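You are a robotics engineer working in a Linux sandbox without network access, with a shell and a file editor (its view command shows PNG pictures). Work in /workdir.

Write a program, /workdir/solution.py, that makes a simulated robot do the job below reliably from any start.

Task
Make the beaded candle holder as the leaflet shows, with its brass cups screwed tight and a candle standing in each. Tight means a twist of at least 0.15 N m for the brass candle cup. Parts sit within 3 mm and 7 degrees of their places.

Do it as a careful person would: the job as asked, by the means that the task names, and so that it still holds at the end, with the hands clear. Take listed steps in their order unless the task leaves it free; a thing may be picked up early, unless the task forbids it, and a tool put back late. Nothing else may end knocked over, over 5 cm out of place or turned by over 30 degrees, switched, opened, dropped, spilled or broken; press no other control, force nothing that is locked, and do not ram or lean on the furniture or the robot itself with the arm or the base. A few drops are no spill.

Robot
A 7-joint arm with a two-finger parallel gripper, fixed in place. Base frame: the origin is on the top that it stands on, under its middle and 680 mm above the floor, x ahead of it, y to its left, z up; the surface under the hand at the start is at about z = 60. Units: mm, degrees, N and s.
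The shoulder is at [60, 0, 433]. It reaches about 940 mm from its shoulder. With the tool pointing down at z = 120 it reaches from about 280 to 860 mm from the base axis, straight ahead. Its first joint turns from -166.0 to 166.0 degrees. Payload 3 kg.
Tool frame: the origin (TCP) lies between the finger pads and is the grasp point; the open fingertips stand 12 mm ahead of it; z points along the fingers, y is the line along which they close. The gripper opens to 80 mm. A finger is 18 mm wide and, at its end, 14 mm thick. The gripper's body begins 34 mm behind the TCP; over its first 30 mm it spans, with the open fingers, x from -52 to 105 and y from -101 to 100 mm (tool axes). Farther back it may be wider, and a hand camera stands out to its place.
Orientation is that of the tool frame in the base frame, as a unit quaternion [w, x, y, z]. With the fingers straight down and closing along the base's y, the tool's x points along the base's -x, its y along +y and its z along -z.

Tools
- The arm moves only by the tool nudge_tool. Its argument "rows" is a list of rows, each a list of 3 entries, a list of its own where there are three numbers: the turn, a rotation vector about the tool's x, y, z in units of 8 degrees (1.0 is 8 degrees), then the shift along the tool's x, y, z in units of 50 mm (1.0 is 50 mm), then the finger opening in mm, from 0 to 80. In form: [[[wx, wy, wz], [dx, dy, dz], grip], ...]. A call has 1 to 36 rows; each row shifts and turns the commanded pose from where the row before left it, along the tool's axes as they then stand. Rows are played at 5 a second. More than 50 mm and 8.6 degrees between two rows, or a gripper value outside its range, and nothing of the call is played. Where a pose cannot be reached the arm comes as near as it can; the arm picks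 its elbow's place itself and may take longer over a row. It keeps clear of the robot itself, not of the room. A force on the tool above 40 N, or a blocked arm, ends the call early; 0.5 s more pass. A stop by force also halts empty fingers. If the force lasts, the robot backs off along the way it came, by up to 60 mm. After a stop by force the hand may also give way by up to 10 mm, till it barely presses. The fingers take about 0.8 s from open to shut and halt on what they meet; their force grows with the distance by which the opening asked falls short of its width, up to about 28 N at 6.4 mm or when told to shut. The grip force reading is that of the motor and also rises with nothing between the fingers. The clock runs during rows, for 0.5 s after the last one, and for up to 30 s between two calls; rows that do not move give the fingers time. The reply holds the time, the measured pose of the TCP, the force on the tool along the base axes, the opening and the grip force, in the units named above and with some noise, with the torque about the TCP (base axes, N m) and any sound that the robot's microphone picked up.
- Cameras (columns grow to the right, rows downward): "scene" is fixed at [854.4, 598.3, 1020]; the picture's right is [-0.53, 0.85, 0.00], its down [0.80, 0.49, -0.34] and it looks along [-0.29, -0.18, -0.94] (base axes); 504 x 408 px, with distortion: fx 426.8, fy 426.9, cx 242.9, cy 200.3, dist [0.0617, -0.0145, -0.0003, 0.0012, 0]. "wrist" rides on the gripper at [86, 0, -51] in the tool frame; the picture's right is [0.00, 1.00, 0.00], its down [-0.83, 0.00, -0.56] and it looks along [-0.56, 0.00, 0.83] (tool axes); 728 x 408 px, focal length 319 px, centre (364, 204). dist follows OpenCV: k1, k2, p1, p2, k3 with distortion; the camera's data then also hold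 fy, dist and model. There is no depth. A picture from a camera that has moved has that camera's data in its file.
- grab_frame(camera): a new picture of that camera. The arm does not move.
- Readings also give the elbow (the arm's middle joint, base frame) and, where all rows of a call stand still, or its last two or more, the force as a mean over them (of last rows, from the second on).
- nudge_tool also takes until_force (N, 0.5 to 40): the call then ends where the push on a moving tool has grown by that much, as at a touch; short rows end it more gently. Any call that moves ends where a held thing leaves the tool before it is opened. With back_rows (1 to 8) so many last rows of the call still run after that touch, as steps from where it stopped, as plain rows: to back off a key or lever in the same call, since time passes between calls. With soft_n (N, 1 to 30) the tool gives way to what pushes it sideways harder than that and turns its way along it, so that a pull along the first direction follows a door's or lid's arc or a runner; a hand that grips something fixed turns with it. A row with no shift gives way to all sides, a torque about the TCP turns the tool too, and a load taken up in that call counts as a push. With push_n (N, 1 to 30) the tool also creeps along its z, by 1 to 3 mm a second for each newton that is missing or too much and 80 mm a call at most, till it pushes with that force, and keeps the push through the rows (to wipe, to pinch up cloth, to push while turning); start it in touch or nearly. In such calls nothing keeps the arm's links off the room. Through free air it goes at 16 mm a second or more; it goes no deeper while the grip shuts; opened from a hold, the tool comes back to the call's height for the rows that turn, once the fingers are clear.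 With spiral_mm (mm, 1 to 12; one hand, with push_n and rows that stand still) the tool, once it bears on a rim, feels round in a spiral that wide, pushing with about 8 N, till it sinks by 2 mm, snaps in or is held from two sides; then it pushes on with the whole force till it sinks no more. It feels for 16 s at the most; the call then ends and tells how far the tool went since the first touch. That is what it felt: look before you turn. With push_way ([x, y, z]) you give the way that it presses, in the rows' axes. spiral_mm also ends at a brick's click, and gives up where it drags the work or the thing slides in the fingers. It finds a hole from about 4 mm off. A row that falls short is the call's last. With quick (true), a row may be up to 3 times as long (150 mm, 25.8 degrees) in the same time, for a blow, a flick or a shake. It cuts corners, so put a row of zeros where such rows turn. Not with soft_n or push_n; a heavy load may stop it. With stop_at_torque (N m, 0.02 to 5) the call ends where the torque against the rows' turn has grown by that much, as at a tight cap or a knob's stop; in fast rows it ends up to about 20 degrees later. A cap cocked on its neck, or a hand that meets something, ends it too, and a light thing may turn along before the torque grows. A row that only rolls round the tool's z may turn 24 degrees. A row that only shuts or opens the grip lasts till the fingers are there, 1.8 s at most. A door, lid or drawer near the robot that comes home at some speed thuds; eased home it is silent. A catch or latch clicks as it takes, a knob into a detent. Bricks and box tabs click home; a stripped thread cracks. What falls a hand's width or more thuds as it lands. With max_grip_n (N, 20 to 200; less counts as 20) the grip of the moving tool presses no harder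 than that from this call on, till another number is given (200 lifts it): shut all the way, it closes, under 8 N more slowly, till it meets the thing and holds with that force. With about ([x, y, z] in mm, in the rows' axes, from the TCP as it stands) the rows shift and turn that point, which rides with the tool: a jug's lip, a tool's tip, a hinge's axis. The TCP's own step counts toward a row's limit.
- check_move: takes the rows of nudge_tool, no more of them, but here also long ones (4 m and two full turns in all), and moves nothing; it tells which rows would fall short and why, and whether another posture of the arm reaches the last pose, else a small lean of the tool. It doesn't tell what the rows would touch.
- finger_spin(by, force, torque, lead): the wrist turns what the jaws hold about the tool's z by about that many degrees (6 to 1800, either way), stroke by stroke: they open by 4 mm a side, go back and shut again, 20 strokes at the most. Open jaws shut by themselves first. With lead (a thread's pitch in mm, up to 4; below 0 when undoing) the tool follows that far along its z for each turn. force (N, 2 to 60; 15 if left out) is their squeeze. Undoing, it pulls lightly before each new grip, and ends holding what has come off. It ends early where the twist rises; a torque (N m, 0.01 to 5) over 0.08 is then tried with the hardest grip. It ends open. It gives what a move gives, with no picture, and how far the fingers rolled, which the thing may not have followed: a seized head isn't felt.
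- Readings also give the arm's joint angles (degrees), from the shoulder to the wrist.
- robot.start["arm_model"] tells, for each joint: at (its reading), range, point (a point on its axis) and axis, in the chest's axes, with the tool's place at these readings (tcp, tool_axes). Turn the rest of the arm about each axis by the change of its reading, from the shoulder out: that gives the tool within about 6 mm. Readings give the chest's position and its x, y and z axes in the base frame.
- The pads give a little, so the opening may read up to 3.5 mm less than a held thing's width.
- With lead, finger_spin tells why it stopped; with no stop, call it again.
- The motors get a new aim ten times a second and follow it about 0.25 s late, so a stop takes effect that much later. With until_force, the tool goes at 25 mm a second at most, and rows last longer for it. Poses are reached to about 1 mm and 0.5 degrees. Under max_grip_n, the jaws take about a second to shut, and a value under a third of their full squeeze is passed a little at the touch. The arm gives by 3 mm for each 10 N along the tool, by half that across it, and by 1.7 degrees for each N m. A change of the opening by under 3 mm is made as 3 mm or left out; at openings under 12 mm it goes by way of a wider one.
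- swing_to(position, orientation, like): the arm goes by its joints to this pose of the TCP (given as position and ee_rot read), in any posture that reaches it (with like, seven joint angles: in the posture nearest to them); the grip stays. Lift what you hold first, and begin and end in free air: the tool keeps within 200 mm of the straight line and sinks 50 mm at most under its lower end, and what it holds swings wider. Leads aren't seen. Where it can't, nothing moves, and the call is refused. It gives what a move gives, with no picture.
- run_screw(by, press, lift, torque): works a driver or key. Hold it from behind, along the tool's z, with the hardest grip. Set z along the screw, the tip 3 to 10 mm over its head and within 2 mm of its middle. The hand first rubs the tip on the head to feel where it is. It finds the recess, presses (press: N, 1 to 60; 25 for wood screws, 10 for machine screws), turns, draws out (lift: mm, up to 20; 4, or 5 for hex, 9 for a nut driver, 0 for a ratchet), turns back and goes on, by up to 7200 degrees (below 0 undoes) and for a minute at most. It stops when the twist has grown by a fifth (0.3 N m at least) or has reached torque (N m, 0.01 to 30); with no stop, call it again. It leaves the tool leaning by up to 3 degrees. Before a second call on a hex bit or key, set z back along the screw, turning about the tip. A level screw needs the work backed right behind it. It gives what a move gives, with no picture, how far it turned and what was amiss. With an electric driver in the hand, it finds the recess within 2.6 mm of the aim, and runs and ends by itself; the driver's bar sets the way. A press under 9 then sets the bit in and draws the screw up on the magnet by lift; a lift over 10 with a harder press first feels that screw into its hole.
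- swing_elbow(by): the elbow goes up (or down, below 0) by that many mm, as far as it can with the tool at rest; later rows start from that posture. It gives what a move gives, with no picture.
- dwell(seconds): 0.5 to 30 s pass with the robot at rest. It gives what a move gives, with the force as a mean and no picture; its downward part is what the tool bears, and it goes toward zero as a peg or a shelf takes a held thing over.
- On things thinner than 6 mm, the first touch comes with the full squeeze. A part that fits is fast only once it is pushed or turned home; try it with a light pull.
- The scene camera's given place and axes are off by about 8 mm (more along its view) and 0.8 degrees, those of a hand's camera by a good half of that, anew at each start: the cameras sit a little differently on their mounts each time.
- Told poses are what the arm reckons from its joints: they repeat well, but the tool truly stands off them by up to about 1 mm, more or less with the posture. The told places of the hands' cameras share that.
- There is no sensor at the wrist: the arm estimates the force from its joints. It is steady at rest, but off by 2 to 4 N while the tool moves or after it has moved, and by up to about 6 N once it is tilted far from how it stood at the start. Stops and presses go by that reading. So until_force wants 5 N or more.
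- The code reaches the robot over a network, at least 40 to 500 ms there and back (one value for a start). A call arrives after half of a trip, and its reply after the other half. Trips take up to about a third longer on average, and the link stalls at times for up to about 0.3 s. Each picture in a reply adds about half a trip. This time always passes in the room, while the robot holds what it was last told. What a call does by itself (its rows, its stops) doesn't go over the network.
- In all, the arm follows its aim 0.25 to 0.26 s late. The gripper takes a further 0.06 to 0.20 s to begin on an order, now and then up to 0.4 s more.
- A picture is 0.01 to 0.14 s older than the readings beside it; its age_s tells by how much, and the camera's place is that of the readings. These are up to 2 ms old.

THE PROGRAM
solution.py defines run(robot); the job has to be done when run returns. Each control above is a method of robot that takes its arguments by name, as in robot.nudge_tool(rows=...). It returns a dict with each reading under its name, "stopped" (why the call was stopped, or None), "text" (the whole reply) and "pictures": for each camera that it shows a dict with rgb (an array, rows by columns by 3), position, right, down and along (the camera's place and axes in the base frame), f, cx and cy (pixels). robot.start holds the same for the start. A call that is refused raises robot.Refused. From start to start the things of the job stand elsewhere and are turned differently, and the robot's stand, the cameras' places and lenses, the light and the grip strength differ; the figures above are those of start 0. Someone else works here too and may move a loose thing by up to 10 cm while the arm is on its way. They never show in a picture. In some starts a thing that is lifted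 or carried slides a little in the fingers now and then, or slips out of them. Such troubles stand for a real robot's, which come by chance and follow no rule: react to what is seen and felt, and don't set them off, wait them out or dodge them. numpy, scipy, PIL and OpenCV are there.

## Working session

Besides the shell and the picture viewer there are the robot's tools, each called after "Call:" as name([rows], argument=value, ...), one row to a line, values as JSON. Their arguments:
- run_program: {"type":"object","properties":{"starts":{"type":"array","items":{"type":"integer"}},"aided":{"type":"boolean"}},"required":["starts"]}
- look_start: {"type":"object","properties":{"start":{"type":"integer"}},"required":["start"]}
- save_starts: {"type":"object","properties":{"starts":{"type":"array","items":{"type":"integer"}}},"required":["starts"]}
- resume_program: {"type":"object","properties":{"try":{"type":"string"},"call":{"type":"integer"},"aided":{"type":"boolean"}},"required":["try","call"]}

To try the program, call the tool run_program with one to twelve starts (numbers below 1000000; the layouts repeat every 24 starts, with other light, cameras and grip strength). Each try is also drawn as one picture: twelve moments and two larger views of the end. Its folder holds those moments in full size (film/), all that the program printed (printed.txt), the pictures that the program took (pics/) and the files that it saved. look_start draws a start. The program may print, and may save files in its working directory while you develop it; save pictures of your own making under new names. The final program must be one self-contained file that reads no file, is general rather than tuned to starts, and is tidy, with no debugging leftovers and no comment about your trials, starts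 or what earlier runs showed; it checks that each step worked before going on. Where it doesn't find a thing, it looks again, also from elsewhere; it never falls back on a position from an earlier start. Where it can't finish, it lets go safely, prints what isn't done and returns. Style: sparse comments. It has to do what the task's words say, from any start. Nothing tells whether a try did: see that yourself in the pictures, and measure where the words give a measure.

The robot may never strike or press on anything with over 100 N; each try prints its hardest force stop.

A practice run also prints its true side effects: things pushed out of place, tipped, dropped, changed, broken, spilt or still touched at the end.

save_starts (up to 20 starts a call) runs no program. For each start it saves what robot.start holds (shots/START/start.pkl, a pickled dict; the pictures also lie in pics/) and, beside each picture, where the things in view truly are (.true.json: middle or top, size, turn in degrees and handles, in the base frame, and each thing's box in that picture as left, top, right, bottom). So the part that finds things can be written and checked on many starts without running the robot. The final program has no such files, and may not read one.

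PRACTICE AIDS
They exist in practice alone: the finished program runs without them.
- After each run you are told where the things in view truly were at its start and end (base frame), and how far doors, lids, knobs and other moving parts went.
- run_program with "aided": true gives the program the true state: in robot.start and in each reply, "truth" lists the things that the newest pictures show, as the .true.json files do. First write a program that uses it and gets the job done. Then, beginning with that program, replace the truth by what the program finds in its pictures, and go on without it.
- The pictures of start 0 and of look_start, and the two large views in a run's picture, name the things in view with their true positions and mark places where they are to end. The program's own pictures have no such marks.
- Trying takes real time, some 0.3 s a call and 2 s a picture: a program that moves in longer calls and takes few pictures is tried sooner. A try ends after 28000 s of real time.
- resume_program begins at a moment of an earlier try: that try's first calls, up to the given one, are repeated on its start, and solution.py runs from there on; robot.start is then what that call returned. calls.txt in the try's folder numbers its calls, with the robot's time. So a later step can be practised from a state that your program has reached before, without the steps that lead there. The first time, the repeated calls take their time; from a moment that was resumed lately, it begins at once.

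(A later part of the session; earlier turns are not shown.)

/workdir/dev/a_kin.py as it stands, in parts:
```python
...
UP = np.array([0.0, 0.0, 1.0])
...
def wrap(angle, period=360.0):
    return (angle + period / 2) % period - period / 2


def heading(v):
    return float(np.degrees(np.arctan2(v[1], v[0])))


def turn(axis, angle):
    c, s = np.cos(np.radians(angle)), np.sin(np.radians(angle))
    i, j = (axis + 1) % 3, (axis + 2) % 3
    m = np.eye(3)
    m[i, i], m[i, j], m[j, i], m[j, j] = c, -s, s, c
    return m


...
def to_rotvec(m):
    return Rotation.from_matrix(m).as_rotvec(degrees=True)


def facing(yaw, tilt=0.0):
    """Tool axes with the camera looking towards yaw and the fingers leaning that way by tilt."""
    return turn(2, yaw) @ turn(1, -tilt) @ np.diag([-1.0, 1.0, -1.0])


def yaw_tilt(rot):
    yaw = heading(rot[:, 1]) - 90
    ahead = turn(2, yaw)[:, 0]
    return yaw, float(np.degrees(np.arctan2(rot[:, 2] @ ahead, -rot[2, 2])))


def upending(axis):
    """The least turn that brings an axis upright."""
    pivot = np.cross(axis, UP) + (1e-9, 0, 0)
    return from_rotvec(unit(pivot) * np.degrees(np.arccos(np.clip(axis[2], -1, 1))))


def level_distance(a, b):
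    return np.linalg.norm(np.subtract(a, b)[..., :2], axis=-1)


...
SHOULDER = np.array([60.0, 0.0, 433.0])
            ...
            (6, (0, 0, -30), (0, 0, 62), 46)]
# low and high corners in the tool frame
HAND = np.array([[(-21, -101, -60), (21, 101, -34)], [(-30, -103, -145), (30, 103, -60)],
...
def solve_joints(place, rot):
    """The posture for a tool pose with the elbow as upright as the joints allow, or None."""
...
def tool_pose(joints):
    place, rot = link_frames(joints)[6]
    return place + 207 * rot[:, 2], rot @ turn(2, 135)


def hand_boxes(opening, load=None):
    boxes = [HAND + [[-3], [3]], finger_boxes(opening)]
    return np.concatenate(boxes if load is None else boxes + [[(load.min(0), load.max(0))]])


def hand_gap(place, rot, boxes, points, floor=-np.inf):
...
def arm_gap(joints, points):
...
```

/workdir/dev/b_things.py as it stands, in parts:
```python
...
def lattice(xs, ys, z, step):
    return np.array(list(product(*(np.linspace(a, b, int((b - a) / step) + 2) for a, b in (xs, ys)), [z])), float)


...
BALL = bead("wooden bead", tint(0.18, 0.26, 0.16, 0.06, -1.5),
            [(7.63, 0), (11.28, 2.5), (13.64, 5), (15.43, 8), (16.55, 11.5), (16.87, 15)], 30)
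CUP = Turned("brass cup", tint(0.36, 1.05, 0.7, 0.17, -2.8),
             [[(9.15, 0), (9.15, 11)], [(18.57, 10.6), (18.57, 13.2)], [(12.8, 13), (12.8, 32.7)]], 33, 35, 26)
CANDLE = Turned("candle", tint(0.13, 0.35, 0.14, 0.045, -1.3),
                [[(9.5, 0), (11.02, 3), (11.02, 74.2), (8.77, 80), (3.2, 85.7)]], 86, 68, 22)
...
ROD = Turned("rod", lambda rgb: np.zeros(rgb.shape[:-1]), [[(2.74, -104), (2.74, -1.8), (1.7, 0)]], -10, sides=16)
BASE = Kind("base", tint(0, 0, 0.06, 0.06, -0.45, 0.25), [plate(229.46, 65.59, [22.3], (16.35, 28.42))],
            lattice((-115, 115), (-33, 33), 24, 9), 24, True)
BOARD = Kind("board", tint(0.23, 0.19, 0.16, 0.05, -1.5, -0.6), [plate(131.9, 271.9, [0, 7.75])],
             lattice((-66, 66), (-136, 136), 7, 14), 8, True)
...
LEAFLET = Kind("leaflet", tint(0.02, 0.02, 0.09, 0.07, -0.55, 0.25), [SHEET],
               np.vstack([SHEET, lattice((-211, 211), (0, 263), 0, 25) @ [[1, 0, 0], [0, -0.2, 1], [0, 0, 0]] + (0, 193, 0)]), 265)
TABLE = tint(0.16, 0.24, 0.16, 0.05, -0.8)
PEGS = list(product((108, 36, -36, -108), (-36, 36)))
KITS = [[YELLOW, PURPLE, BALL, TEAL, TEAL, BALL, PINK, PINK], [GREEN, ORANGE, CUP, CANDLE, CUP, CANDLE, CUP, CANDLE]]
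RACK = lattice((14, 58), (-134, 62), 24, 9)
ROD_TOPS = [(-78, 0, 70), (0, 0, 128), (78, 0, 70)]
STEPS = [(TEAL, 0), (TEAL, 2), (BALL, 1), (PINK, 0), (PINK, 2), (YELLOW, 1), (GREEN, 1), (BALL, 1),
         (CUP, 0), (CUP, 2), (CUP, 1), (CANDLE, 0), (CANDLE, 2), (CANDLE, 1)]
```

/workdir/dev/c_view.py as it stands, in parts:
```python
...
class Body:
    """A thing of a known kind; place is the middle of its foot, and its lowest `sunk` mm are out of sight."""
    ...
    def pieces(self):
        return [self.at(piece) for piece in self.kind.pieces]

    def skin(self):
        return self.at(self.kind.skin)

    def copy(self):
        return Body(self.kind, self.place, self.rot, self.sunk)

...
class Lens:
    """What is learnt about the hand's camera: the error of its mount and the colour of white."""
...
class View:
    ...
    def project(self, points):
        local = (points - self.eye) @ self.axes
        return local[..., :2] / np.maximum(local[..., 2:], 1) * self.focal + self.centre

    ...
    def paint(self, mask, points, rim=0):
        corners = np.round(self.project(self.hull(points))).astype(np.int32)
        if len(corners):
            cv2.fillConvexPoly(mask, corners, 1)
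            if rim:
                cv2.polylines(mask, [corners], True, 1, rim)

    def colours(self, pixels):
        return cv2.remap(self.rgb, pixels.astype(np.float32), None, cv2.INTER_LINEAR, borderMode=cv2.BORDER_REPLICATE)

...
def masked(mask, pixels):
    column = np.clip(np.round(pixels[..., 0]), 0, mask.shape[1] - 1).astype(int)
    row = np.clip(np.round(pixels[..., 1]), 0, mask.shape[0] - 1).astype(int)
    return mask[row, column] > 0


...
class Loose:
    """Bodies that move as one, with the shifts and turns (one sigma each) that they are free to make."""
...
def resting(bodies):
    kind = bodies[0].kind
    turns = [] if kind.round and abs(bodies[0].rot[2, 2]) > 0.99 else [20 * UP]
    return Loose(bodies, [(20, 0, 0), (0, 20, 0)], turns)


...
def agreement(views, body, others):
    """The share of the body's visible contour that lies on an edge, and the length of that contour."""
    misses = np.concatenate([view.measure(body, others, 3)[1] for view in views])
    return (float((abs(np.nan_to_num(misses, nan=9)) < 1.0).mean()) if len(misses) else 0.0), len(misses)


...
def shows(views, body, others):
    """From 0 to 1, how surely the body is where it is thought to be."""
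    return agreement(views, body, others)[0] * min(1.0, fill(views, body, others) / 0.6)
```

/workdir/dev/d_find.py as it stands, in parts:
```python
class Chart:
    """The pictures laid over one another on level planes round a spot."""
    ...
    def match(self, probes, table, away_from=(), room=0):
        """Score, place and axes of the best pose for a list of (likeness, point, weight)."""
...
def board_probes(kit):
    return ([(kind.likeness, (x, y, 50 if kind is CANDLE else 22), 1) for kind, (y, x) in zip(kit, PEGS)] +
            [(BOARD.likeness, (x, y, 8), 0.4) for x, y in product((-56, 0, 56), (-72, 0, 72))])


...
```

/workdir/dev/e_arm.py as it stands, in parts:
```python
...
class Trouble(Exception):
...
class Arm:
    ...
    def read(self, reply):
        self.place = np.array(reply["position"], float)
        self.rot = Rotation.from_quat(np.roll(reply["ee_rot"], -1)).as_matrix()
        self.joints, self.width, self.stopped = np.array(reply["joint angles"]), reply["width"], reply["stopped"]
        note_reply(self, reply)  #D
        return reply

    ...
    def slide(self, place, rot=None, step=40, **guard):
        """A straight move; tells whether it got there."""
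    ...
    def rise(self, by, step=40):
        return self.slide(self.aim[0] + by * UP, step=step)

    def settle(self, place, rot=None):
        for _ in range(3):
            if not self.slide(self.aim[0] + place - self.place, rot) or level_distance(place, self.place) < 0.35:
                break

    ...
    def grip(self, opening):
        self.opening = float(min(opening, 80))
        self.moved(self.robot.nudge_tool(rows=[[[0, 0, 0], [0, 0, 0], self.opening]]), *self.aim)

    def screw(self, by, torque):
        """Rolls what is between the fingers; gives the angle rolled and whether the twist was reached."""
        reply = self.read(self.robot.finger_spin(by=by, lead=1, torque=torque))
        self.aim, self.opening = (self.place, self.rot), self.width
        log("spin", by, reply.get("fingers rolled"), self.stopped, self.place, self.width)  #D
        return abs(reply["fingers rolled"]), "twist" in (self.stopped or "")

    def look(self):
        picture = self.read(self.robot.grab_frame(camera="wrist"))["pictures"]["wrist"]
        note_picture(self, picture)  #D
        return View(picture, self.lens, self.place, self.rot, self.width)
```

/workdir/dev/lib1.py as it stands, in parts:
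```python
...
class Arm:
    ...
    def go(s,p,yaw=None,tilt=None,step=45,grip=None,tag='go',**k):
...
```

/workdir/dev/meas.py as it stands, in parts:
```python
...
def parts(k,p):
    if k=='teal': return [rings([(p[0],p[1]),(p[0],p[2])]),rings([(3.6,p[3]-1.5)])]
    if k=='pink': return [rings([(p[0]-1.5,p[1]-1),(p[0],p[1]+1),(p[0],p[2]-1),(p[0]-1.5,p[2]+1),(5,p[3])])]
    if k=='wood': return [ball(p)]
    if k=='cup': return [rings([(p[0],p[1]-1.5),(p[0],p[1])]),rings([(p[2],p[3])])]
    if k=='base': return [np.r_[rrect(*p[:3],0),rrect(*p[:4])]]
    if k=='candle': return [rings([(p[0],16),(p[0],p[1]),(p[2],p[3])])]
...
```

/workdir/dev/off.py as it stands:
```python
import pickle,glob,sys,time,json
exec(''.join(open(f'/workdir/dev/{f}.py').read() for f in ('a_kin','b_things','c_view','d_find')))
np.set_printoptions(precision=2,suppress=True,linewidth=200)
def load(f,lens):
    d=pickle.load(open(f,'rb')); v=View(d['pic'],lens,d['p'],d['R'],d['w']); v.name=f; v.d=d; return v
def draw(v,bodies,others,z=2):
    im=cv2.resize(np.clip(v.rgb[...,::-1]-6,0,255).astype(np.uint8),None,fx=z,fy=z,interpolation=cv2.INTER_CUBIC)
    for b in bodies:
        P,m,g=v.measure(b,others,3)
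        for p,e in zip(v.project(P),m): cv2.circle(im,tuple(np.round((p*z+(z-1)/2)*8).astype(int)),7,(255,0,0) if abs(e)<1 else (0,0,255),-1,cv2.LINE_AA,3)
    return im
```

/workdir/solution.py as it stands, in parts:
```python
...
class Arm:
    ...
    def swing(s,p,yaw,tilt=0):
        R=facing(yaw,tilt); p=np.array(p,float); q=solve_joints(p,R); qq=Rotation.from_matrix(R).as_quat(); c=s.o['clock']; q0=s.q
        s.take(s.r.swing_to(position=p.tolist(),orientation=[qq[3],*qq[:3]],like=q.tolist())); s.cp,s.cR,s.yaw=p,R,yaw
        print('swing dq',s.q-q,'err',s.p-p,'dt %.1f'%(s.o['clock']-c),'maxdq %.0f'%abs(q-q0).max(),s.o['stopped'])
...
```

```bash
cd /workdir; cat > dev/f_scene.py <<'E'


# ---------------------------------------------------------------- what is on the table

class Scene:
    def __init__(self, views, spot):
        """Finds the table's height, the boards with their parts, the base and the leaflet."""
        chart = Chart(views, spot, 700)
        levels = {z: [chart.match(board_probes(kit), z) for kit in KITS] for z in range(-60, 141, 20)}
        self.table = max(levels, key=lambda z: sum(score for score, _, _ in levels[z]))
        found = levels[self.table] + [chart.match(probes, self.table) for probes in (BASE_PROBES, LEAFLET_PROBES)]
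        log("coarse", self.table, [round(f[0], 2) for f in found])  #D
        if min(score for score, _, _ in found) < 0.45:
            raise Trouble("the kit is not all in sight")
        *self.boards, self.base, self.leaflet = (Body(kind, place, rot) for kind, (_, place, rot) in
                                                 zip((BOARD, BOARD, BASE, LEAFLET), found))
        loads = [[Body(kind, board.at((x, y, 8)), board.rot, 16 * (kind is CANDLE)) for kind, (y, x) in zip(kit, PEGS)]
                 for kit, board in zip(KITS, self.boards)]
        self.parts, self.stacks, self.rods, self.clutter = loads[0] + loads[1], [[], [], []], [], np.zeros((0, 3))
        groups = [resting([board] + load) for board, load in zip(self.boards, loads)] + [resting([self.base])]
        self.calibrate(views, groups, (14, 10, 6, 4, 3))
        twins = [Body(BASE, self.base.place, self.base.rot @ turn(2, angle)) for angle in (0, 180)]
        for twin in twins:
            fit(views, [resting([twin])], self.parts, (6, 3, 2))
        self.base = max(twins, key=lambda twin: agreement(views, twin, self.parts)[0])
        self.rods = [Body(ROD, self.base.at(top), sunk=24 - top[2]) for top in ROD_TOPS]

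    def holder(self):
        return [self.base] + self.rods + [part for stack in self.stacks for part in stack]

    def bodies(self):
        return self.holder() + self.boards + self.parts

    def calibrate(self, views, groups, reaches):
        self.table += fit(views, groups, self.bodies(), reaches, calibrate=True)
        self.leaflet.place[2] = self.table

    def refine(self, views):
        self.calibrate(views, [resting(self.holder())] + [resting([b]) for b in self.boards + self.parts], (6, 4, 2, 2))
        fit(views, [resting([self.leaflet])], [], (14, 10, 6, 3))

    def map_clutter(self, views):
        """Whatever is neither bare table nor a known thing is taken to be 40 mm high."""
        chart = Chart(views, self.base.place, 520)
        points, bare = chart.grid + self.table * UP, np.zeros(chart.grid.shape[:2], np.uint8)
        for view in views:
            known = np.zeros_like(view.blind)
            for body in self.bodies() + [self.leaflet]:
                for piece in body.pieces():
                    view.paint(known, piece, 15)
            pixels = view.project(points)
            plain = TABLE(view.colours(pixels) / view.lens.white) > 0.3
            bare |= ~masked(view.blind, pixels) & (plain | masked(known, pixels))
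        bare = cv2.morphologyEx(bare, cv2.MORPH_CLOSE, np.ones((5, 5)))
        self.clutter = points[::3, ::3][bare[::3, ::3] == 0] + 40 * UP

    def seat(self, kind, rod):
        """Where the foot of the next part on a rod belongs."""
        stack, top = self.stacks[rod], self.rods[rod].place
        if kind is CANDLE:
            return stack[-1].at((0, 0, 13))
        return np.r_[top[:2], self.table + 24 + sum(part.kind.height for part in stack) - (kind is CUP)]

    def mouth(self, kind, rod):
        """Where that foot first meets the holder."""
        return self.stacks[rod][-1].at((0, 0, CUP.height)) if kind is CANDLE else self.rods[rod].place


class Room:
    """The obstacles as points: flat things that the fingers may come close to, and all the others."""

    def __init__(self, scene, without=None):
        self.floor = scene.table
        skins = [(body.kind.flat, body.skin()) for body in scene.bodies() + [scene.leaflet] if body is not without]
        self.flat = np.vstack([skin for flat, skin in skins if flat] + [scene.boards[1].at(RACK), scene.clutter])
        self.tall = np.vstack([skin for flat, skin in skins if not flat] + [STAND])
        self.high = self.tall[self.tall[:, 2] > self.floor + 60]

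    def gap(self, joints, boxes):
        """The least gap on a way through the air."""
        place, rot = tool_pose(joints)
        return min(hand_gap(place, rot, boxes, self.flat, self.floor), hand_gap(place, rot, boxes, self.tall),
                   arm_gap(joints, self.high) / 2)

    def cost(self, place, rot, opening):
        """How tight it is for the arm to work at a pose; infinite if it can't."""
        boxes = hand_boxes(opening)
        hand = hand_gap(place, rot, boxes, self.tall)
        if hand < 1.5 or hand_gap(place, rot, boxes, self.flat, self.floor) < 1:
            return np.inf
        postures = [solve_joints(place + lift * UP, rot) for lift in (0, 60)]
        if any(joints is None for joints in postures):
            return np.inf
        arm = arm_gap(postures[0], self.high)
        if arm < -12:
            return np.inf
        stretch = max(0, 25 - postures[0][3], postures[0][3] - 160)
        return max(0, 12 - hand) ** 2 / 10 + max(0, 35 - arm) ** 2 / 60 + stretch ** 2 / 20 + abs(postures[0][4]) / 60


def holding_upright(yaw, axis):
    """Tool axes that look towards yaw and stand a thing upright whose axis is given in the tool's frame."""
    rot = facing(yaw, np.degrees(np.arctan2(-axis[0], -axis[2])))
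    return upending(rot @ axis) @ rot


def in_frame(body, place, rot):
    return Body(body.kind, (body.place - place) @ rot, rot.T @ body.rot)


def from_frame(body, place, rot):
    return Body(body.kind, place + rot @ body.place, rot @ body.rot)


def entry(kind):
    """How far a part has to go on or in before it can be let go."""
    return {CUP: 3, CANDLE: 20}.get(kind, 12)


def plan_setting(scene, room, held, rod):
    """Cost and tool axes of the best way to put on a part that is held as given in the tool's frame."""
    foot, options = scene.mouth(held.kind, rod) - entry(held.kind) * UP, []
    for yaw in range(0, 360, 15):
        rot = holding_upright(yaw, held.rot[:, 2])
        options.append((room.cost(foot - rot @ held.place, rot, held.kind.width + 10), rot))
    return min(options, key=lambda option: option[0])


def plan_grasp(scene, room, part, rod):
    """Cost, place and tool axes of the best grasp that also lets the part be put on."""
    kind, best = part.kind, (np.inf, None, None)
    liked = -20 if kind is BALL else 0
    for tilt in sorted(range(-45, 21, 5), key=lambda t: abs(t - liked)):
        cost = abs(tilt - liked) / 10 + 3 * (kind is CUP and tilt != 0)
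        if cost > best[0]:
            break
        tips = 12 * np.cos(np.radians(tilt)) + 9 * np.sin(np.radians(abs(tilt)))
        place = part.place + max(kind.grip, tips + 2) * UP
        rots = [facing(yaw, tilt) for yaw in range(0, 360, 10)]
        tight, rot = min(((room.cost(place, rot, kind.width + 14), rot) for rot in rots), key=lambda option: option[0])
        if cost + tight < best[0]:
            cost += tight + plan_setting(scene, room, in_frame(part, place, rot), rod)[0]
            best = min(best, (cost, place, rot), key=lambda option: option[0])
    return best
E
cat >> dev/b_things.py <<'E'
STAND = lattice((-150, 168), (-140, 225), 105, 20)
E
cat > dev/t3.py <<'E'
exec(open('/workdir/dev/off.py').read())
exec(open('/workdir/dev/e_arm.py').read()); exec(open('/workdir/dev/f_scene.py').read())
def log(*a): pass
S={}
for s in map(int,sys.argv[1:]):
    lens=Lens(); t0=time.time()
    V=[load(f,lens) for f in sorted(glob.glob(f'runs/016_start{s}/top*.pkl'))]
    top=np.concatenate([v.rgb[v.blind==0] for v in V]); lens.white=np.median(top[top[:,2]>np.percentile(top[:,2],93)],0)
    T=pickle.load(open(f'runs/016_start{s}/truth.pkl','rb'))
    p=pickle.load(open(f'runs/016_start{s}/scene.pkl','rb'))['pic']; C=np.array(p['position']); d=np.array(p['along']); c=C+d*(30-C[2])/d[2]
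    sc=Scene(V,c); z0=sc.table; sc.refine(V); z1=sc.table
    V+=[load(f,lens) for f in sorted(glob.glob(f'runs/016_start{s}/cal*.pkl'))]; sc.refine(V); sc.map_clutter(V)
    E=np.array([min(((b.place-t['centre'])[:2] for t in T),key=np.linalg.norm) for b in sc.parts+[sc.base]])
    L=[t for t in T if 'leaflet' in t['name']][0]; B=[t for t in T if 'terrazzo' in t['name']][0]
    print(s,'z %.1f %.1f %.1f'%(z0,z1,sc.table),E.mean(0),E.std(0),'base yaw %.1f'%wrap(heading(sc.base.rot[:,0])-B['yaw']),'leaf',(sc.leaflet.at((0,96.5,0))-L['centre'])[:2],'%.1f'%wrap(heading(sc.leaflet.rot[:,0])-L['yaw']),len(sc.clutter),'%.0fs'%(time.time()-t0))
    print('   shows',np.array([shows(V,b,sc.bodies()) for b in sc.parts+[sc.base]]))
    out=[]
    for kind,rod in STEPS:
        t0=time.time()
        part=[p for p in sc.parts if p.kind is kind][0]; room=Room(sc,part); c,p,R=plan_grasp(sc,room,part,rod)
        if p is None: out.append(kind.name+' NONE')
        else:
            c2,R2=plan_setting(sc,room,in_frame(part,p,R),rod)
            out.append('%s %.1f/%.1f t%.0f a%.0f'%(kind.name[:3],c,c2,yaw_tilt(R)[1],min(99,arm_gap(solve_joints(p,R),room.high))))
        sc.parts.remove(part); part.place=sc.seat(kind,rod); sc.stacks[rod].append(part)
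    print('   ',' | '.join(out),'%.1f'%(time.time()-t0))
E
(python3 dev/t3.py 0 1 2 3 7 9 > v/a.txt 2>&1 &) ; OMP_NUM_THREADS=1 python3 dev/t3.py 10 12 13 19 20 22; sleep 5; cat v/a.txt
```

```text
10 z -8.3 -8.0 -1.1 [ 0.28 -1.25] [0.39 0.35] base yaw -0.0 leaf [0.74 1.85] -0.0 1218 16s
   shows [0.76 0.99 0.86 0.99 0.96 0.96 0.87 0.86 0.99 0.66 0.84 0.93 0.8  0.96 0.82 0.92 1.  ]
    tea 0.0/0.0 t0 a99 | tea 0.7/0.0 t0 a76 | woo 0.1/0.0 t-20 a99 | pin 1.7/0.0 t-10 a99 | pin 0.0/0.0 t0 a99 | yel 0.0/0.0 t0 a76 | gre 0.0/0.0 t0 a74 | woo 0.0/0.0 t-20 a94 | bra 0.0/0.0 t0 a65 | bra 3.9/0.0 t0 a65 | bra 0.0/0.0 t0 a66 | can 1.6/0.0 t-15 a91 | can 1.6/0.0 t15 a93 | can 2.0/0.0 t20 a64 1.1
12 z 57.8 57.7 58.5 [1.02 0.46] [0.7  0.43] base yaw 0.2 leaf [-1.52  0.05] 0.3 1553 15s
   shows [0.61 0.99 0.76 0.98 0.95 0.93 0.8  0.85 1.   0.61 0.83 0.98 0.83 0.92 0.84 0.95 1.  ]
    tea 0.0/0.0 t0 a89 | tea 0.0/0.0 t0 a37 | woo 0.1/0.0 t-20 a62 | pin 3.1/0.0 t-30 a37 | pin 1.1/0.0 t10 a51 | yel 0.0/0.0 t0 a69 | gre 0.7/0.0 t0 a35 | woo 0.1/0.0 t-20 a39 | bra 0.0/0.0 t0 a65 | bra 3.0/0.0 t0 a66 | bra 0.0/0.0 t0 a66 | can 0.0/0.0 t0 a92 | can 0.0/0.0 t0 a92 | can 0.0/0.0 t0 a99 0.4
13 z 55.1 55.0 58.9 [-0.31  1.53] [0.61 0.32] base yaw 0.1 leaf [-1.15 -0.54] 0.3 1372 16s
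   shows [0.67 0.99 0.83 0.97 0.96 0.98 0.82 0.8  1.   0.67 0.8  0.94 0.79 0.94 0.82 0.93 1.  ]
    tea 0.0/0.0 t0 a92 | tea 0.0/0.0 t0 a34 | woo 0.1/0.0 t-20 a41 | pin 10.6/0.0 t-35 a16 | pin 6.2/0.1 t-30 a27 | yel 0.0/0.0 t0 a68 | gre 0.0/0.0 t0 a72 | woo 0.0/0.0 t-20 a57 | bra 0.0/0.0 t0 a66 | bra 3.7/0.0 t0 a66 | bra 0.0/0.0 t0 a61 | can 0.0/0.0 t0 a92 | can 0.0/0.0 t0 a92 | can 0.0/0.0 t0 a52 0.2
19 z 58.1 58.0 58.9 [ 0.52 -1.3 ] [0.32 0.41] base yaw -0.0 leaf [-1.83 -3.02] -0.2 1430 12s
   shows [0.67 0.99 0.82 0.96 0.96 0.93 0.82 0.83 1.   0.69 0.82 0.96 0.8  0.94 0.82 0.95 1.  ]
    tea 0.0/0.0 t0 a97 | tea 0.0/0.0 t0 a83 | woo 0.1/0.0 t-20 a88 | pin 2.6/0.1 t-20 a30 | pin 1.8/0.2 t15 a45 | yel 0.0/0.0 t0 a55 | gre 0.2/0.0 t0 a36 | woo 0.0/0.0 t-20 a61 | bra 0.0/0.0 t0 a65 | bra 3.1/0.0 t0 a66 | bra 1.7/0.0 t0 a66 | can 0.0/0.0 t0 a92 | can 0.0/0.0 t0 a92 | can 0.0/0.0 t0 a99 0.3
20 z 0.6 0.5 -0.7 [0.39 0.36] [0.36 0.29] base yaw -0.0 leaf [0.59 3.12] -0.2 1290 15s
   shows [0.69 0.98 0.79 0.97 0.97 0.86 0.74 0.86 0.96 0.72 0.76 0.93 0.79 0.9  0.79 0.91 1.  ]
    tea 0.0/0.0 t0 a99 | tea 0.0/0.0 t0 a81 | woo 0.0/0.0 t-20 a99 | pin 0.3/0.0 t0 a82 | pin 0.0/0.0 t0 a99 | yel 0.0/0.0 t0 a93 | gre 0.0/0.0 t0 a74 | woo 0.0/0.0 t-20 a99 | bra 0.0/0.0 t0 a65 | bra 3.3/0.0 t0 a66 | bra 0.0/0.0 t0 a65 | can 0.5/0.0 t-5 a88 | can 0.0/0.0 t0 a92 | can 0.0/0.0 t0 a99 0.4
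22 z 55.0 55.0 58.9 [ 0.41 -0.61] [0.37 0.44] base yaw -0.1 leaf [-1.16 -2.27] -0.6 1354 17s
   shows [0.65 0.99 0.76 0.98 0.95 0.93 0.85 0.82 0.99 0.62 0.83 0.97 0.81 0.96 0.83 0.93 1.  ]
    tea 0.0/0.0 t0 a88 | tea 0.6/0.1 t-5 a38 | woo 0.2/0.0 t-20 a55 | pink bead NONE | pin 23.6/0.2 t-35 a5 | yel 0.0/0.0 t0 a78 | gre 0.0/0.0 t0 a74 | woo 0.0/0.0 t-20 a54 | bra 0.0/0.0 t0 a65 | bra 3.9/0.0 t0 a65 | bra 0.0/0.0 t0 a65 | can 0.0/0.0 t0 a92 | can 0.0/0.0 t0 a92 | can 0.0/0.0 t0 a90 0.2
```

```bash
cd /workdir; sleep 20; cat v/a.txt; cat > dev/t4.py <<'E'
exec(open('/workdir/dev/t3.py').read().split("    out=[]")[0]+"""
    for part in [p for p in sc.parts if p.kind is PINK]:
        room=Room(sc,part); print(part.place)
        for tilt in range(-20,-50,-5):
            tips = 12 * np.cos(np.radians(tilt)) + 9 * np.sin(np.radians(abs(tilt)))
            place = part.place + max(14, tips + 2) * UP; o=[]
            for yaw in range(130,250,10):
                R=facing(yaw,tilt); q=solve_joints(place,R)
                if q is not None: o.append('%d:h%.0f/%.0f a%.0f q4 %.0f'%(yaw,hand_gap(place,R,hand_boxes(54),room.tall),hand_gap(place,R,hand_boxes(54),room.flat,room.floor),arm_gap(q,room.high),q[3]))
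            print(tilt,' '.join(o))
""")
E
python3 dev/t4.py 22 | cut -c1-330
```

```text
0 z 58.5 58.4 58.9 [0.08 1.77] [0.45 0.51] base yaw 0.1 leaf [-0.54 -1.14] 0.2 1394 17s
   shows [0.76 0.99 0.77 0.97 0.93 0.97 0.79 0.85 0.99 0.51 0.71 0.95 0.72 0.96 0.73 0.94 1.  ]
    tea 0.0/0.0 t0 a83 | tea 0.0/0.0 t0 a43 | woo 0.1/0.0 t-20 a34 | pin 3.6/0.0 t-30 a33 | pin 1.7/0.1 t15 a40 | yel 0.0/0.0 t0 a82 | gre 0.0/0.0 t0 a69 | woo 0.1/0.0 t-20 a37 | bra 0.0/0.0 t0 a65 | bra 3.1/0.0 t0 a66 | bra 0.0/0.0 t0 a66 | can 0.0/0.0 t0 a92 | can 0.0/0.0 t0 a92 | can 0.0/0.0 t0 a99 0.3
1 z -2.2 -2.2 -1.1 [0.63 0.81] [0.39 0.48] base yaw 0.0 leaf [0.76 3.24] -0.2 1283 17s
   shows [0.87 0.99 0.83 0.97 0.92 0.97 0.74 0.79 0.98 0.69 0.82 0.93 0.77 0.99 0.85 0.96 0.99]
    tea 0.0/0.0 t0 a82 | tea 2.1/0.0 t20 a88 | woo 0.2/0.0 t-20 a92 | pin 3.4/0.0 t20 a90 | pin 0.9/0.0 t0 a81 | yel 0.0/0.0 t0 a77 | gre 0.4/0.0 t0 a74 | woo 0.2/0.0 t-20 a99 | bra 0.0/0.0 t0 a65 | bra 3.8/0.0 t0 a65 | bra 0.0/0.0 t0 a66 | can 0.6/0.0 t-5 a96 | can 0.5/0.0 t5 a96 | can 1.0/0.0 t-10 a91 0.7
2 z 60.2 60.3 60.0 [-0.56  1.48] [0.43 0.34] base yaw 0.0 leaf [-2.7  -0.08] -0.5 1327 16s
   shows [0.63 0.96 0.82 0.97 0.94 0.91 0.82 0.84 0.99 0.67 0.77 0.92 0.77 0.96 0.78 0.93 1.  ]
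    tea 0.0/0.0 t0 a97 | tea 1.2/0.1 t-10 a59 | woo 0.3/0.0 t-20 a51 | pink bead NONE | pin 6.3/0.1 t-30 a25 | yel 0.0/0.0 t0 a98 | gre 0.0/0.0 t0 a60 | woo 0.0/0.0 t-20 a55 | bra 0.0/0.0 t0 a66 | bra 3.3/0.0 t0 a66 | bra 0.0/0.0 t0 a64 | can 0.0/0.0 t0 a92 | can 0.0/0.0 t0 a92 | can 0.0/0.0 t0 a83 0.4
3 z -6.9 -7.1 -1.4 [-0.79 -1.  ] [0.45 0.44] base yaw -0.1 leaf [0.51 0.36] 0.1 1172 16s
   shows [0.66 0.94 0.79 0.96 0.93 0.88 0.79 0.81 0.96 0.74 0.76 0.94 0.77 0.92 0.76 0.9  1.  ]
    tea 0.0/0.0 t0 a99 | tea 0.0/0.0 t0 a80 | woo 0.0/0.0 t-20 a99 | pin 0.0/0.0 t0 a78 | pin 0.0/0.0 t0 a99 | yel 0.0/0.0 t0 a99 | gre 8.2/0.0 t-20 a34 | woo 0.0/0.0 t-20 a79 | bra 0.0/0.0 t0 a65 | bra 3.1/0.0 t0 a66 | bra 0.0/0.0 t0 a65 | can 2.6/0.0 t20 a77 | can 1.1/0.0 t-10 a84 | can 0.5/0.0 t-5 a99 0.5
7 z 61.0 60.7 59.1 [-0.8   0.96] [0.33 0.25] base yaw -0.0 leaf [-3.   -0.46] -0.3 1463 16s
   shows [0.66 1.   0.81 1.   0.97 0.94 0.84 0.85 0.98 0.6  0.85 0.98 0.85 0.94 0.84 0.9  1.  ]
    tea 0.0/0.0 t0 a74 | tea 0.5/0.0 t0 a29 | woo 0.2/0.0 t-20 a50 | pin 7.1/0.0 t-30 a20 | pin 1.9/0.1 t15 a32 | yel 0.0/0.0 t0 a76 | gre 0.0/0.0 t0 a44 | woo 0.1/0.0 t-20 a44 | bra 0.0/0.0 t0 a65 | bra 3.8/0.0 t0 a65 | bra 0.0/0.0 t0 a66 | can 0.0/0.0 t0 a92 | can 0.0/0.0 t0 a92 | can 0.0/0.0 t0 a99 0.4
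9 z -10.1 -10.3 -0.7 [0.23 0.77] [0.25 0.32] base yaw -0.1 leaf [0.39 3.2 ] -0.2 1253 13s
   shows [0.62 0.99 0.84 1.   0.94 0.91 0.8  0.87 0.97 0.76 0.79 0.92 0.81 0.91 0.87 0.87 0.99]
    tea 0.0/0.0 t0 a99 | tea 0.0/0.0 t0 a74 | woo 0.0/0.0 t-20 a99 | pin 1.4/0.0 t-10 a85 | pin 0.0/0.0 t0 a87 | yel 0.0/0.0 t0 a89 | gre 0.0/0.0 t0 a74 | woo 0.1/0.0 t-20 a69 | bra 0.0/0.0 t0 a65 | bra 3.5/0.0 t0 a66 | bra 0.0/0.0 t0 a66 | can 0.5/0.0 t-5 a88 | can 0.0/0.0 t0 a92 | can 0.0/0.0 t0 a99 0.2
22 z 55.0 55.0 58.9 [ 0.41 -0.61] [0.37 0.44] base yaw -0.1 leaf [-1.16 -2.27] -0.6 1354 15s
   shows [0.65 0.99 0.76 0.98 0.95 0.93 0.85 0.82 0.99 0.62 0.83 0.97 0.81 0.96 0.83 0.93 1.  ]
[895.67 241.01  66.93]
-20 
-25 
-30 
-35 180:h0/3 a-36 q4 29 190:h-8/3 a-22 q4 36 200:h-7/4 a-21 q4 36 210:h-7/2 a-27 q4 33
-40 170:h4/3 a-40 q4 28 180:h0/3 a-20 q4 37 190:h-8/3 a-14 q4 41 200:h-11/1 a-14 q4 41 210:h-11/1 a-25 q4 40
-45 170:h1/2 a-27 q4 33 180:h0/3 a-20 q4 37 190:h-10/2 a-20 q4 41 200:h-15/-0 a-21 q4 42 210:h-14/0 a-35 q4 42 220:h-15/-5 a-25 q4 34
[859.81 303.33  66.93]
-20 
-25 190:h-2/4 a-10 q4 35 200:h-3/3 a-4 q4 37 210:h-2/4 a-8 q4 36
-30 170:h9/4 a-16 q4 33 180:h-1/3 a7 q4 42 190:h-5/4 a14 q4 45 200:h-7/4 a17 q4 47 210:h-6/4 a15 q4 46 220:h-7/5 a-3 q4 43
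-35 170:h6/4 a5 q4 41 180:h-1/3 a9 q4 46 190:h-9/3 a10 q4 50 200:h-10/5 a21 q4 51 210:h-10/3 a20 q4 50 220:h-10/6 a-3 q4 48 230:h-9/3 a-21 q4 39 240:h-1/3 a-29 q4 29
-40 160:h-3/3 a-12 q4 35 170:h3/3 a3 q4 44 180:h-2/3 a8 q4 48 190:h-9/3 a4 q4 51 200:h-13/6 a4 q4 53 210:h-14/3 a13 q4 53 220:h-13/6 a-12 q4 45 230:h-9/3 a14 q4 45 240:h-2/3 a-5 q4 37
-45 160:h-6/4 a-7 q4 38 170:h-0/3 a7 q4 45 180:h-2/2 a15 q4 47 190:h-11/3 a9 q4 48 200:h-16/3 a-15 q4 54 210:h-18/3 a-0 q4 54 220:h-16/4 a14 q4 47 230:h-11/2 a15 q4 46 240:h-2/3 a-1 q4 40
```

```bash
cd /workdir; cat > dev/g_job.py <<'E'


# ---------------------------------------------------------------- the job

class Lost(Trouble):
    """Something is not where it was thought to be."""


class Job:
    def __init__(self, robot):
        self.arm, self.scene, self.held = Arm(robot), None, None
        camera = robot.start["pictures"]["scene"]
        eye, along = np.array(camera["position"]), np.array(camera["along"])
        self.spot = eye - along * eye[2] / along[2]

    def survey(self):
        arm, views = self.arm, []
        arm.slide(np.r_[arm.place[:2], max(arm.place[2], SHOULDER[2])])
        for stations in ([(-20, 540), (0, 430), (0, 620), (20, 540)], [(45, 500), (10, 330), (-10, 330), (-45, 500)],
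                         [(-70, 500), (-30, 660), (30, 660), (70, 500)]):
            for side, radius in stations:
                bearing = heading(self.spot - SHOULDER) + side
                place, rot = SHOULDER + turn(2, bearing) @ (radius, 0, 0), facing(bearing + 180, -34)
                joints = solve_joints(place, rot)
                if joints is not None and arm.swing(place, rot, joints):
                    views.append(arm.look())
            pixels = np.concatenate([view.rgb[view.blind == 0] for view in views])
            arm.lens.white = np.median(pixels[pixels[:, 2] >= np.percentile(pixels[:, 2], 93)], axis=0)
            try:
                self.scene = scene = Scene(views, self.spot)
                break
            except Trouble:
                continue
        else:
            raise Trouble("the kit was not found")
        scene.refine(views)
        bearing = heading(scene.base.place - SHOULDER)
        for yaw, tilt in [(180, -30), (180, 0), (110, -10), (60, 0), (0, 10), (0, -25), (-70, 0)]:
            views += self.view_of(scene.base.place, 300, [(bearing + yaw, tilt)])
        scene.refine(views)
        scene.map_clutter(views)
        log("survey", len(views), "table %.1f" % scene.table, arm.lens.mount, "shows", min(shows(views, b, scene.bodies()) for b in scene.parts))  #D

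    def view_of(self, point, distance, postures):
        """A picture of a point, in a list, from the first of the (yaw, tilt) postures that has room."""
        room, boxes = Room(self.scene), self.boxes()
        for yaw, tilt in postures:
            rot = facing(yaw, tilt)
            place = point - rot @ (CAMERA + distance * SIGHT)
            joints = solve_joints(place, rot)
            if joints is not None and room.gap(joints, boxes) > 20:
                self.travel(place, rot)
                return [self.arm.look()]
        return []

    def boxes(self):
        return hand_boxes(max(self.arm.width, self.arm.opening), self.held.skin() if self.held else None)

    def travel(self, place, rot):
        """Up, across and down, as low as there is room."""
        arm, room, boxes = self.arm, Room(self.scene), self.boxes()
        for height in np.arange(min(arm.place[2], place[2]), self.scene.table + 480, 15):
            start, end = (np.r_[p[:2], max(p[2], height)] for p in (arm.aim[0], place))
            first = solve_joints(start, arm.aim[1]) if height > arm.place[2] else arm.joints
            last = solve_joints(end, rot)
            if first is None or last is None:
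                continue
            way = np.linspace(first, last, int((abs(last - first) / (1, 1, 1, 1, 3, 3, 5)).max()) + 2)
            if all(room.gap(joints, boxes) >= 15 for part in (way[::8], way) for joints in part):
                break
        else:
            raise Trouble("there is no clear way")
        log("  travel", place, "yaw %.0f tilt %.0f" % yaw_tilt(rot), "height %.0f" % (height - self.scene.table))  #D
        if start[2] > arm.aim[0][2] + 1:
            self.check(arm.slide(start, step=25))
        self.check(arm.swing(end, rot, last))
        if end[2] > place[2] + 1:
            self.check(arm.slide(place, step=25))

    def check(self, arrived=True):
        if self.held and self.arm.width < self.held.kind.width / 2:
            raise Lost(f"the {self.held.kind.name} slipped out")
        if not arrived:
            raise Lost(f"the arm fell short ({self.arm.stopped})")

    def choose(self, kind, rod):
        """The farthest part that is easy to take, as it may be in the way of others, or else the easiest."""
        scene = self.scene
        parts = sorted((p for p in scene.parts if p.kind is kind), key=lambda p: -level_distance(p.place, SHOULDER))
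        plans = []
        for part in parts:
            plans.append((*plan_grasp(scene, Room(scene, part), part, rod), part))
            if plans[-1][0] < 2.5:
                break
        cost, place, rot, part = min(plans, key=lambda plan: plan[0], default=(np.inf, None, None, None))
        log(" choose cost %.1f" % cost)  #D
        if cost == np.inf:
            raise Lost(f"no {kind.name} is within reach")
        return part, place, rot

    def take(self, kind, rod):
        arm, scene = self.arm, self.scene
        part, place, rot = self.choose(kind, rod)
        arm.opening = kind.width + 14
        self.travel(place + 55 * UP, rot)
        arm.grip(kind.width + 14)
        views, thought = [arm.look()], part.place
        fit(views, [Loose([part], np.diag([4, 4, 0.5]), [] if kind.round else [20 * UP])], scene.bodies(), (10, 6, 3, 2))
        sure = shows(views, part, scene.bodies())
        log(" pre", part.place - thought, "shows %.2f" % sure, true_offset(part))  #D
        if sure < 0.3:
            raise Lost(f"the {kind.name} is not in its place")
        place = place + part.place - thought
        self.check(arm.slide(place + 35 * UP) and arm.slide(place, step=5, until_force=12))
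        arm.grip(0)
        log(" grip", arm.width, arm.place - place)  #D
        if abs(arm.width - kind.width) > 4.5:
            raise Lost(f"the {kind.name} was not caught")
        scene.parts.remove(part)
        self.held = in_frame(part, arm.place, arm.rot)
        self.held.place[1] = 0

    def aim_at(self, rod):
        """Holds the part over its rod and measures both in one picture."""
        arm, scene, kind = self.arm, self.scene, self.held.kind
        cost, rot = plan_setting(scene, Room(scene), self.held, rod)
        if cost == np.inf:
            raise Lost(f"there is no room to put the {kind.name} on")
        gap = 8 + kind.radius * np.tan(np.radians(np.clip(31 - yaw_tilt(rot)[1], 0, 60)))
        place = scene.mouth(kind, rod) + gap * UP - rot @ self.held.place
        if level_distance(place, arm.place) < 10 and np.linalg.norm(to_rotvec(arm.rot.T @ rot)) < 20:
            self.check(arm.slide(np.r_[arm.aim[0][:2], place[2]]) and arm.slide(place, rot))
        else:
            self.travel(place, rot)
        views = [arm.look()]
        self.check()
        part, holder = from_frame(self.held, arm.place, arm.rot), scene.holder()
        x, y, z = arm.rot.T
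        was, base_was = part.copy(), scene.base.copy()  #D
        for body in holder:
            body.place = body.place + (scene.table - holder[0].place[2]) * UP * (body is not holder[0])
        holder[0].place = np.r_[holder[0].place[:2], scene.table]
        groups = [Loose(holder, np.diag([5, 5, 0.7]), [3 * UP]),
                  Loose([part], [2 * x, 0.7 * y, 2 * z], [4 * y, x, z] + [20 * part.rot[:, 2]] * (not kind.round))]
        fit(views, groups, scene.bodies() + [part], (16, 10, 6, 3, 2))
        sure = [shows(views, body, scene.bodies() + [part]) for body in (scene.base, part)]
        log(" aim cost %.1f" % cost, "base", scene.base.place - base_was.place, "part", (part.middle - was.middle) @ arm.rot, to_rotvec(part.rot @ was.rot.T) @ arm.rot, "shows", np.array(sure), "w", arm.width)  #D
        if sure[0] < 0.4:
            raise Lost("the base is not in its place")
        self.held = in_frame(part, arm.place, arm.rot)
        return part

    def put(self, rod):
        arm, scene, kind = self.arm, self.scene, self.held.kind
        for ahead, aside in [(0, 0), (0, 0), (1, 0), (-1, 0), (0, 1), (0, -1), (2, 0), (-2, 0)]:
            part = self.aim_at(rod)
            rot = upending(part.rot[:, 2]) @ arm.rot
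            mouth = scene.mouth(kind, rod) + turn(2, yaw_tilt(rot)[0]) @ (ahead, aside, 0)
            place = mouth - rot @ self.held.place
            arm.settle(place + 4 * UP, rot)
            self.check()
            depth = self.free_depth(place, rot, rod)
            arm.slide(arm.aim[0] - (depth + 4) * UP, step=2.5, until_force=10)
            self.check()
            sunk = place[2] - arm.place[2]
            log(" put", (ahead, aside), "sunk %.1f of %.1f" % (sunk, depth), (arm.place - place)[:2], (arm.stopped or "")[:12], "F", LAST["reply"]["contact_force"])  #D
            if sunk > 0.55 * entry(kind):
                return
        raise Lost(f"the {kind.name} does not go on")

    def free_depth(self, place, rot, rod):
        """How far the hand may follow a part down from the mouth."""
        scene, kind = self.scene, self.held.kind
        if kind in (CUP, CANDLE):
            return entry(kind) + 5
        room, boxes = Room(scene), hand_boxes(kind.width + 10)
        depth, seat = entry(kind), (scene.mouth(kind, rod) - scene.seat(kind, rod))[2]
        while depth + 3 < seat and all(hand_gap(place - (depth + 2) * UP, rot, boxes, points) > 2
                                       for points in (room.tall, room.flat)):
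            depth += 2
        return depth

    def tighten(self, rod):
        arm, rolled = self.arm, 0
        for _ in range(8):
            angle, tight = arm.screw(int(np.clip(1520 - rolled, 120, 1100)), 0.22)
            rolled += angle
            if tight and rolled > 1200:
                return
        raise Trouble("a cup does not get tight")

    def add(self, kind, rod):
        arm, scene = self.arm, self.scene
        if not self.held:
            self.take(kind, rod)
        self.put(rod)
        part, self.held = from_frame(self.held, arm.place, arm.rot), None
        if kind is CUP:
            self.tighten(rod)
        else:
            arm.grip(kind.width + 10)
        self.check(arm.rise(45, step=15))
        part.place = seat = scene.seat(kind, rod)
        part.rot = upending(part.rot[:, 2]) @ part.rot
        part.sunk = 20 * (kind is CANDLE)
        scene.stacks[rod].append(part)
        scene.rods[rod].sunk = part.at((0, 0, kind.height))[2] - scene.rods[rod].place[2]
        views = [arm.look()]
        fit(views, [Loose(scene.holder(), np.diag([2, 2, 0.5]), [2 * UP])], scene.bodies(), (6, 3, 2))
        seat = part.place
        fit(views, [Loose([part], np.diag([0.5, 0.5, 2]), [] if kind.round else [20 * UP])], scene.bodies(), (8, 4, 2, 2))
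        log(" done", part.place - seat, "shows %.2f" % shows(views, part, scene.bodies()), true_offset(part))  #D
        part.place = np.r_[part.place[:2], seat[2]]


def run(robot):
    job = Job(robot)
    job.survey()
    for kind, rod in STEPS[:LAST_STEP]:
        log(kind.name, rod)  #D
        job.add(kind, rod)
    job.arm.rise(80)
E
cat > dev/z_debug.py <<'E'


import pickle, time
np.set_printoptions(precision=1, suppress=True, linewidth=200)
LAST = {"n": 0, "truth": [], "t0": time.time()}
LAST_STEP = 8


def log(*a):
    with open("log.txt", "a") as f:
        print("%4.0f p%-3d" % (LAST["reply"]["clock"], LAST["n"]), *a, file=f)


def note_reply(arm, reply):
    LAST["reply"] = reply
    if reply.get("truth"):
        LAST["truth"] = reply["truth"]
    if reply.get("stopped") and "as much as" not in reply["stopped"] and "twist" not in reply["stopped"]:
        log("   STOP", reply["stopped"], arm.place, arm.width)
    if reply.get("sound"):
        log("   SOUND", reply["sound"])


def note_picture(arm, picture):
    LAST["n"] += 1
    pic = {k: v for k, v in picture.items() if k != "rgb"}
    cv2.imwrite("v%03d.png" % LAST["n"], np.asarray(picture["rgb"])[..., ::-1])
    pickle.dump({"pic": pic, "p": arm.place, "R": arm.rot, "w": arm.width, "truth": LAST["reply"].get("truth"),
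                 "mount": arm.lens.mount.copy(), "white": arm.lens.white}, open("v%03d.pkl" % LAST["n"], "wb"))


def true_offset(body):
    near = [t for t in LAST["truth"] if body.kind.name.split()[-1 if body.kind in (CUP,) else 0] in t["name"]]
    if not near:
        return ""
    t = min(near, key=lambda t: np.linalg.norm(body.middle - t["centre"]))
    return "true %s tilt %s" % (t["centre"] - body.middle, t["tilt"])
E
python3 - <<'E'
s=open('/workdir/dev/a_kin.py').read()
s=s.replace("# low and high corners","CAMERA, SIGHT = np.array([86.0, 0.0, -51.0]), np.array([-0.56, 0.0, 0.83])\n# low and high corners")
open('/workdir/dev/a_kin.py','w').write(s)
E
cat > build.py <<'E'
import sys,re
final='final' in sys.argv
mods=['a_kin','b_things','c_view','d_find','e_arm','f_scene','g_job']+([] if final else ['z_debug'])
s=''.join(open(f'/workdir/dev/{m}.py').read() for m in mods)
if final: s=''.join(l for l in s.splitlines(True) if not l.rstrip().endswith('#D')).replace('[:LAST_STEP]','')
for a in sys.argv[1:]:
    if '=' in a: s+='\n'+a+'\n'
compile(s,'solution.py','exec'); open('/workdir/solution.py','w').write(s); print(len(s.splitlines()),'lines')
E
python3 build.py
```

```text
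1017 lines
```

Call:
run_program(starts=[24,25], aided=true)

```text
start 24: the program crashed; ended at 7 s after 3 calls; force stops 0; side effects: none; picture: runs/017_start24/film.png
truly, at the start (base frame, mm): teal drum bead middle [705.0, 233.0, 80.0], turned 138.0 degrees; pink saucer bead middle [855.0, 291.0, 76.0], turned 138.0 degrees; wooden ball bead middle [753.0, 286.0, 83.0], turned 138.0 degrees; yellow faceted bead middle [710.0, 131.0, 79.0], turned 138.0 degrees; green saucer bead middle [395.0, 441.0, 76.0], turned 150.0 degrees; wooden ball bead middle [758.0, 184.0, 83.0], turned 138.0 degrees; teal drum bead middle [807.0, 237.0, 80.0], turned 138.0 degrees; pink saucer bead middle [802.0, 339.0, 76.0], turned 138.0 degrees; beeswax candle middle [442.0, 664.0, 111.0], turned 150.0 degrees; beeswax candle middle [406.0, 602.0, 111.0], turned 150.0 degrees; beeswax candle middle [369.0, 540.0, 111.0], turned 150.0 degrees; brass candle cup middle [504.0, 628.0, 85.0], turned 60.0 degrees; brass candle cup middle [468.0, 566.0, 85.0], turned 60.0 degrees; brass candle cup middle [432.0, 504.0, 85.0], turned 60.0 degrees; candle holder leaflet middle [398.0, 163.0, 193.0], turned 135.0 degrees; purple drum bead middle [656.0, 179.0, 80.0], turned 138.0 degrees
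truly, at the end (base frame, mm): teal drum bead middle [705.0, 233.0, 80.0], turned 138.0 degrees; pink saucer bead middle [855.0, 291.0, 76.0], turned 138.0 degrees; wooden ball bead middle [753.0, 286.0, 83.0], turned 138.0 degrees; yellow faceted bead middle [710.0, 131.0, 79.0], turned 138.0 degrees; green saucer bead middle [395.0, 441.0, 76.0], turned 150.0 degrees; wooden ball bead middle [758.0, 184.0, 83.0], turned 138.0 degrees; teal drum bead middle [807.0, 237.0, 80.0], turned 138.0 degrees; pink saucer bead middle [802.0, 339.0, 76.0], turned 138.0 degrees; beeswax candle middle [442.0, 664.0, 111.0], turned 150.0 degrees; beeswax candle middle [406.0, 602.0, 111.0], turned 150.0 degrees; beeswax candle middle [369.0, 540.0, 111.0], turned 150.0 degrees; brass candle cup middle [504.0, 628.0, 85.0], turned 60.0 degrees; brass candle cup middle [468.0, 566.0, 85.0], turned 60.0 degrees; brass candle cup middle [432.0, 504.0, 85.0], turned 60.0 degrees; candle holder leaflet middle [398.0, 163.0, 193.0], turned 135.0 degrees; terrazzo candle base middle [583.0, 364.0, 124.0], turned 135.0 degrees
Traceback (most recent call last):
  File "solution.py", line 976, in run
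    job.survey()
    ~~~~~~~~~~^^
  File "solution.py", line 784, in survey
    views.append(arm.look())
                 ~~~~~~~~^^
  File "solution.py", line 612, in look
    picture = self.read(self.robot.grab_frame(camera="wrist"))["pictures"]["wrist"]
              ~~~~~~~~~^^^^^^^^^^^^^^^^^^^^^^^^^^^^^^^^^^^^^^^
  File "solution.py", line 562, in read
    self.place = np.array(reply["position"], float)
                          ~~~~~^^^^^^^^^^^^
KeyError: 'position'

start 25: the program crashed; ended at 8 s after 3 calls; force stops 0; side effects: none; picture: runs/017_start25/film.png
truly, at the start (base frame, mm): teal drum bead middle [332.0, 198.0, 20.0], turned -7.0 degrees; pink saucer bead middle [243.0, 63.0, 16.0], turned -7.0 degrees; wooden ball bead middle [323.0, 126.0, 23.0], turned -7.0 degrees; yellow faceted bead middle [269.0, 278.0, 19.0], turned -7.0 degrees; green saucer bead middle [715.0, 326.0, 16.0], turned 19.0 degrees; wooden ball bead middle [260.0, 206.0, 23.0], turned -7.0 degrees; teal drum bead middle [252.0, 135.0, 20.0], turned -7.0 degrees; pink saucer bead middle [315.0, 55.0, 16.0], turned -7.0 degrees; beeswax candle middle [854.0, 145.0, 51.0], turned 19.0 degrees; beeswax candle middle [831.0, 213.0, 51.0], turned 19.0 degrees; beeswax candle middle [807.0, 281.0, 51.0], turned 19.0 degrees; brass candle cup middle [786.0, 122.0, 25.0], turned -71.0 degrees; brass candle cup middle [763.0, 190.0, 25.0], turned -71.0 degrees; brass candle cup middle [739.0, 258.0, 25.0], turned -71.0 degrees; purple drum bead middle [340.0, 269.0, 20.0], turned -7.0 degrees; candle holder leaflet middle [545.0, 505.0, 133.0], turned 0.0 degrees
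truly, at the end (base frame, mm): teal drum bead middle [332.0, 198.0, 20.0], turned -7.0 degrees; wooden ball bead middle [323.0, 126.0, 23.0], turned -7.0 degrees; green saucer bead middle [715.0, 326.0, 16.0], turned 19.0 degrees; pink saucer bead middle [315.0, 55.0, 16.0], turned -7.0 degrees; beeswax candle middle [854.0, 145.0, 51.0], turned 19.0 degrees; beeswax candle middle [831.0, 213.0, 51.0], turned 19.0 degrees; beeswax candle middle [807.0, 281.0, 51.0], turned 19.0 degrees; brass candle cup middle [786.0, 122.0, 25.0], turned -71.0 degrees; brass candle cup middle [763.0, 190.0, 25.0], turned -71.0 degrees; brass candle cup middle [739.0, 258.0, 25.0], turned -71.0 degrees
Traceback (most recent call last):
  File "solution.py", line 976, in run
    job.survey()
    ~~~~~~~~~~^^
  File "solution.py", line 784, in survey
    views.append(arm.look())
                 ~~~~~~~~^^
  File "solution.py", line 612, in look
    picture = self.read(self.robot.grab_frame(camera="wrist"))["pictures"]["wrist"]
              ~~~~~~~~~^^^^^^^^^^^^^^^^^^^^^^^^^^^^^^^^^^^^^^^
  File "solution.py", line 562, in read
    self.place = np.array(reply["position"], float)
                          ~~~~~^^^^^^^^^^^^
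KeyError: 'position'
```

```bash
cd /workdir; python3 - <<'E'
s=open('dev/e_arm.py').read()
s=s.replace('''        picture = self.read(self.robot.grab_frame(camera="wrist"))["pictures"]["wrist"]
        note_picture(self, picture)  #D''','''        reply = self.robot.grab_frame(camera="wrist")
        note_picture(self, reply)  #D
        picture = reply["pictures"]["wrist"]''')
open('dev/e_arm.py','w').write(s)
s=open('dev/z_debug.py').read()
s=s.replace('''def note_picture(arm, picture):
''','''def note_picture(arm, reply):
    picture, LAST["truth"] = reply["pictures"]["wrist"], reply.get("truth") or []
''').replace('''LAST["reply"].get("truth"),''','''LAST["truth"],''').replace('''    if reply.get("truth"):
        LAST["truth"] = reply["truth"]
''','')
open('dev/z_debug.py','w').write(s)
E
python3 build.py; wc -l dev/[a-g]_*.py
```

```text
1017 lines
  166 dev/a_kin.py
   95 dev/b_things.py
  237 dev/c_view.py
   48 dev/d_find.py
   69 dev/e_arm.py
  144 dev/f_scene.py
  222 dev/g_job.py
  981 total
```

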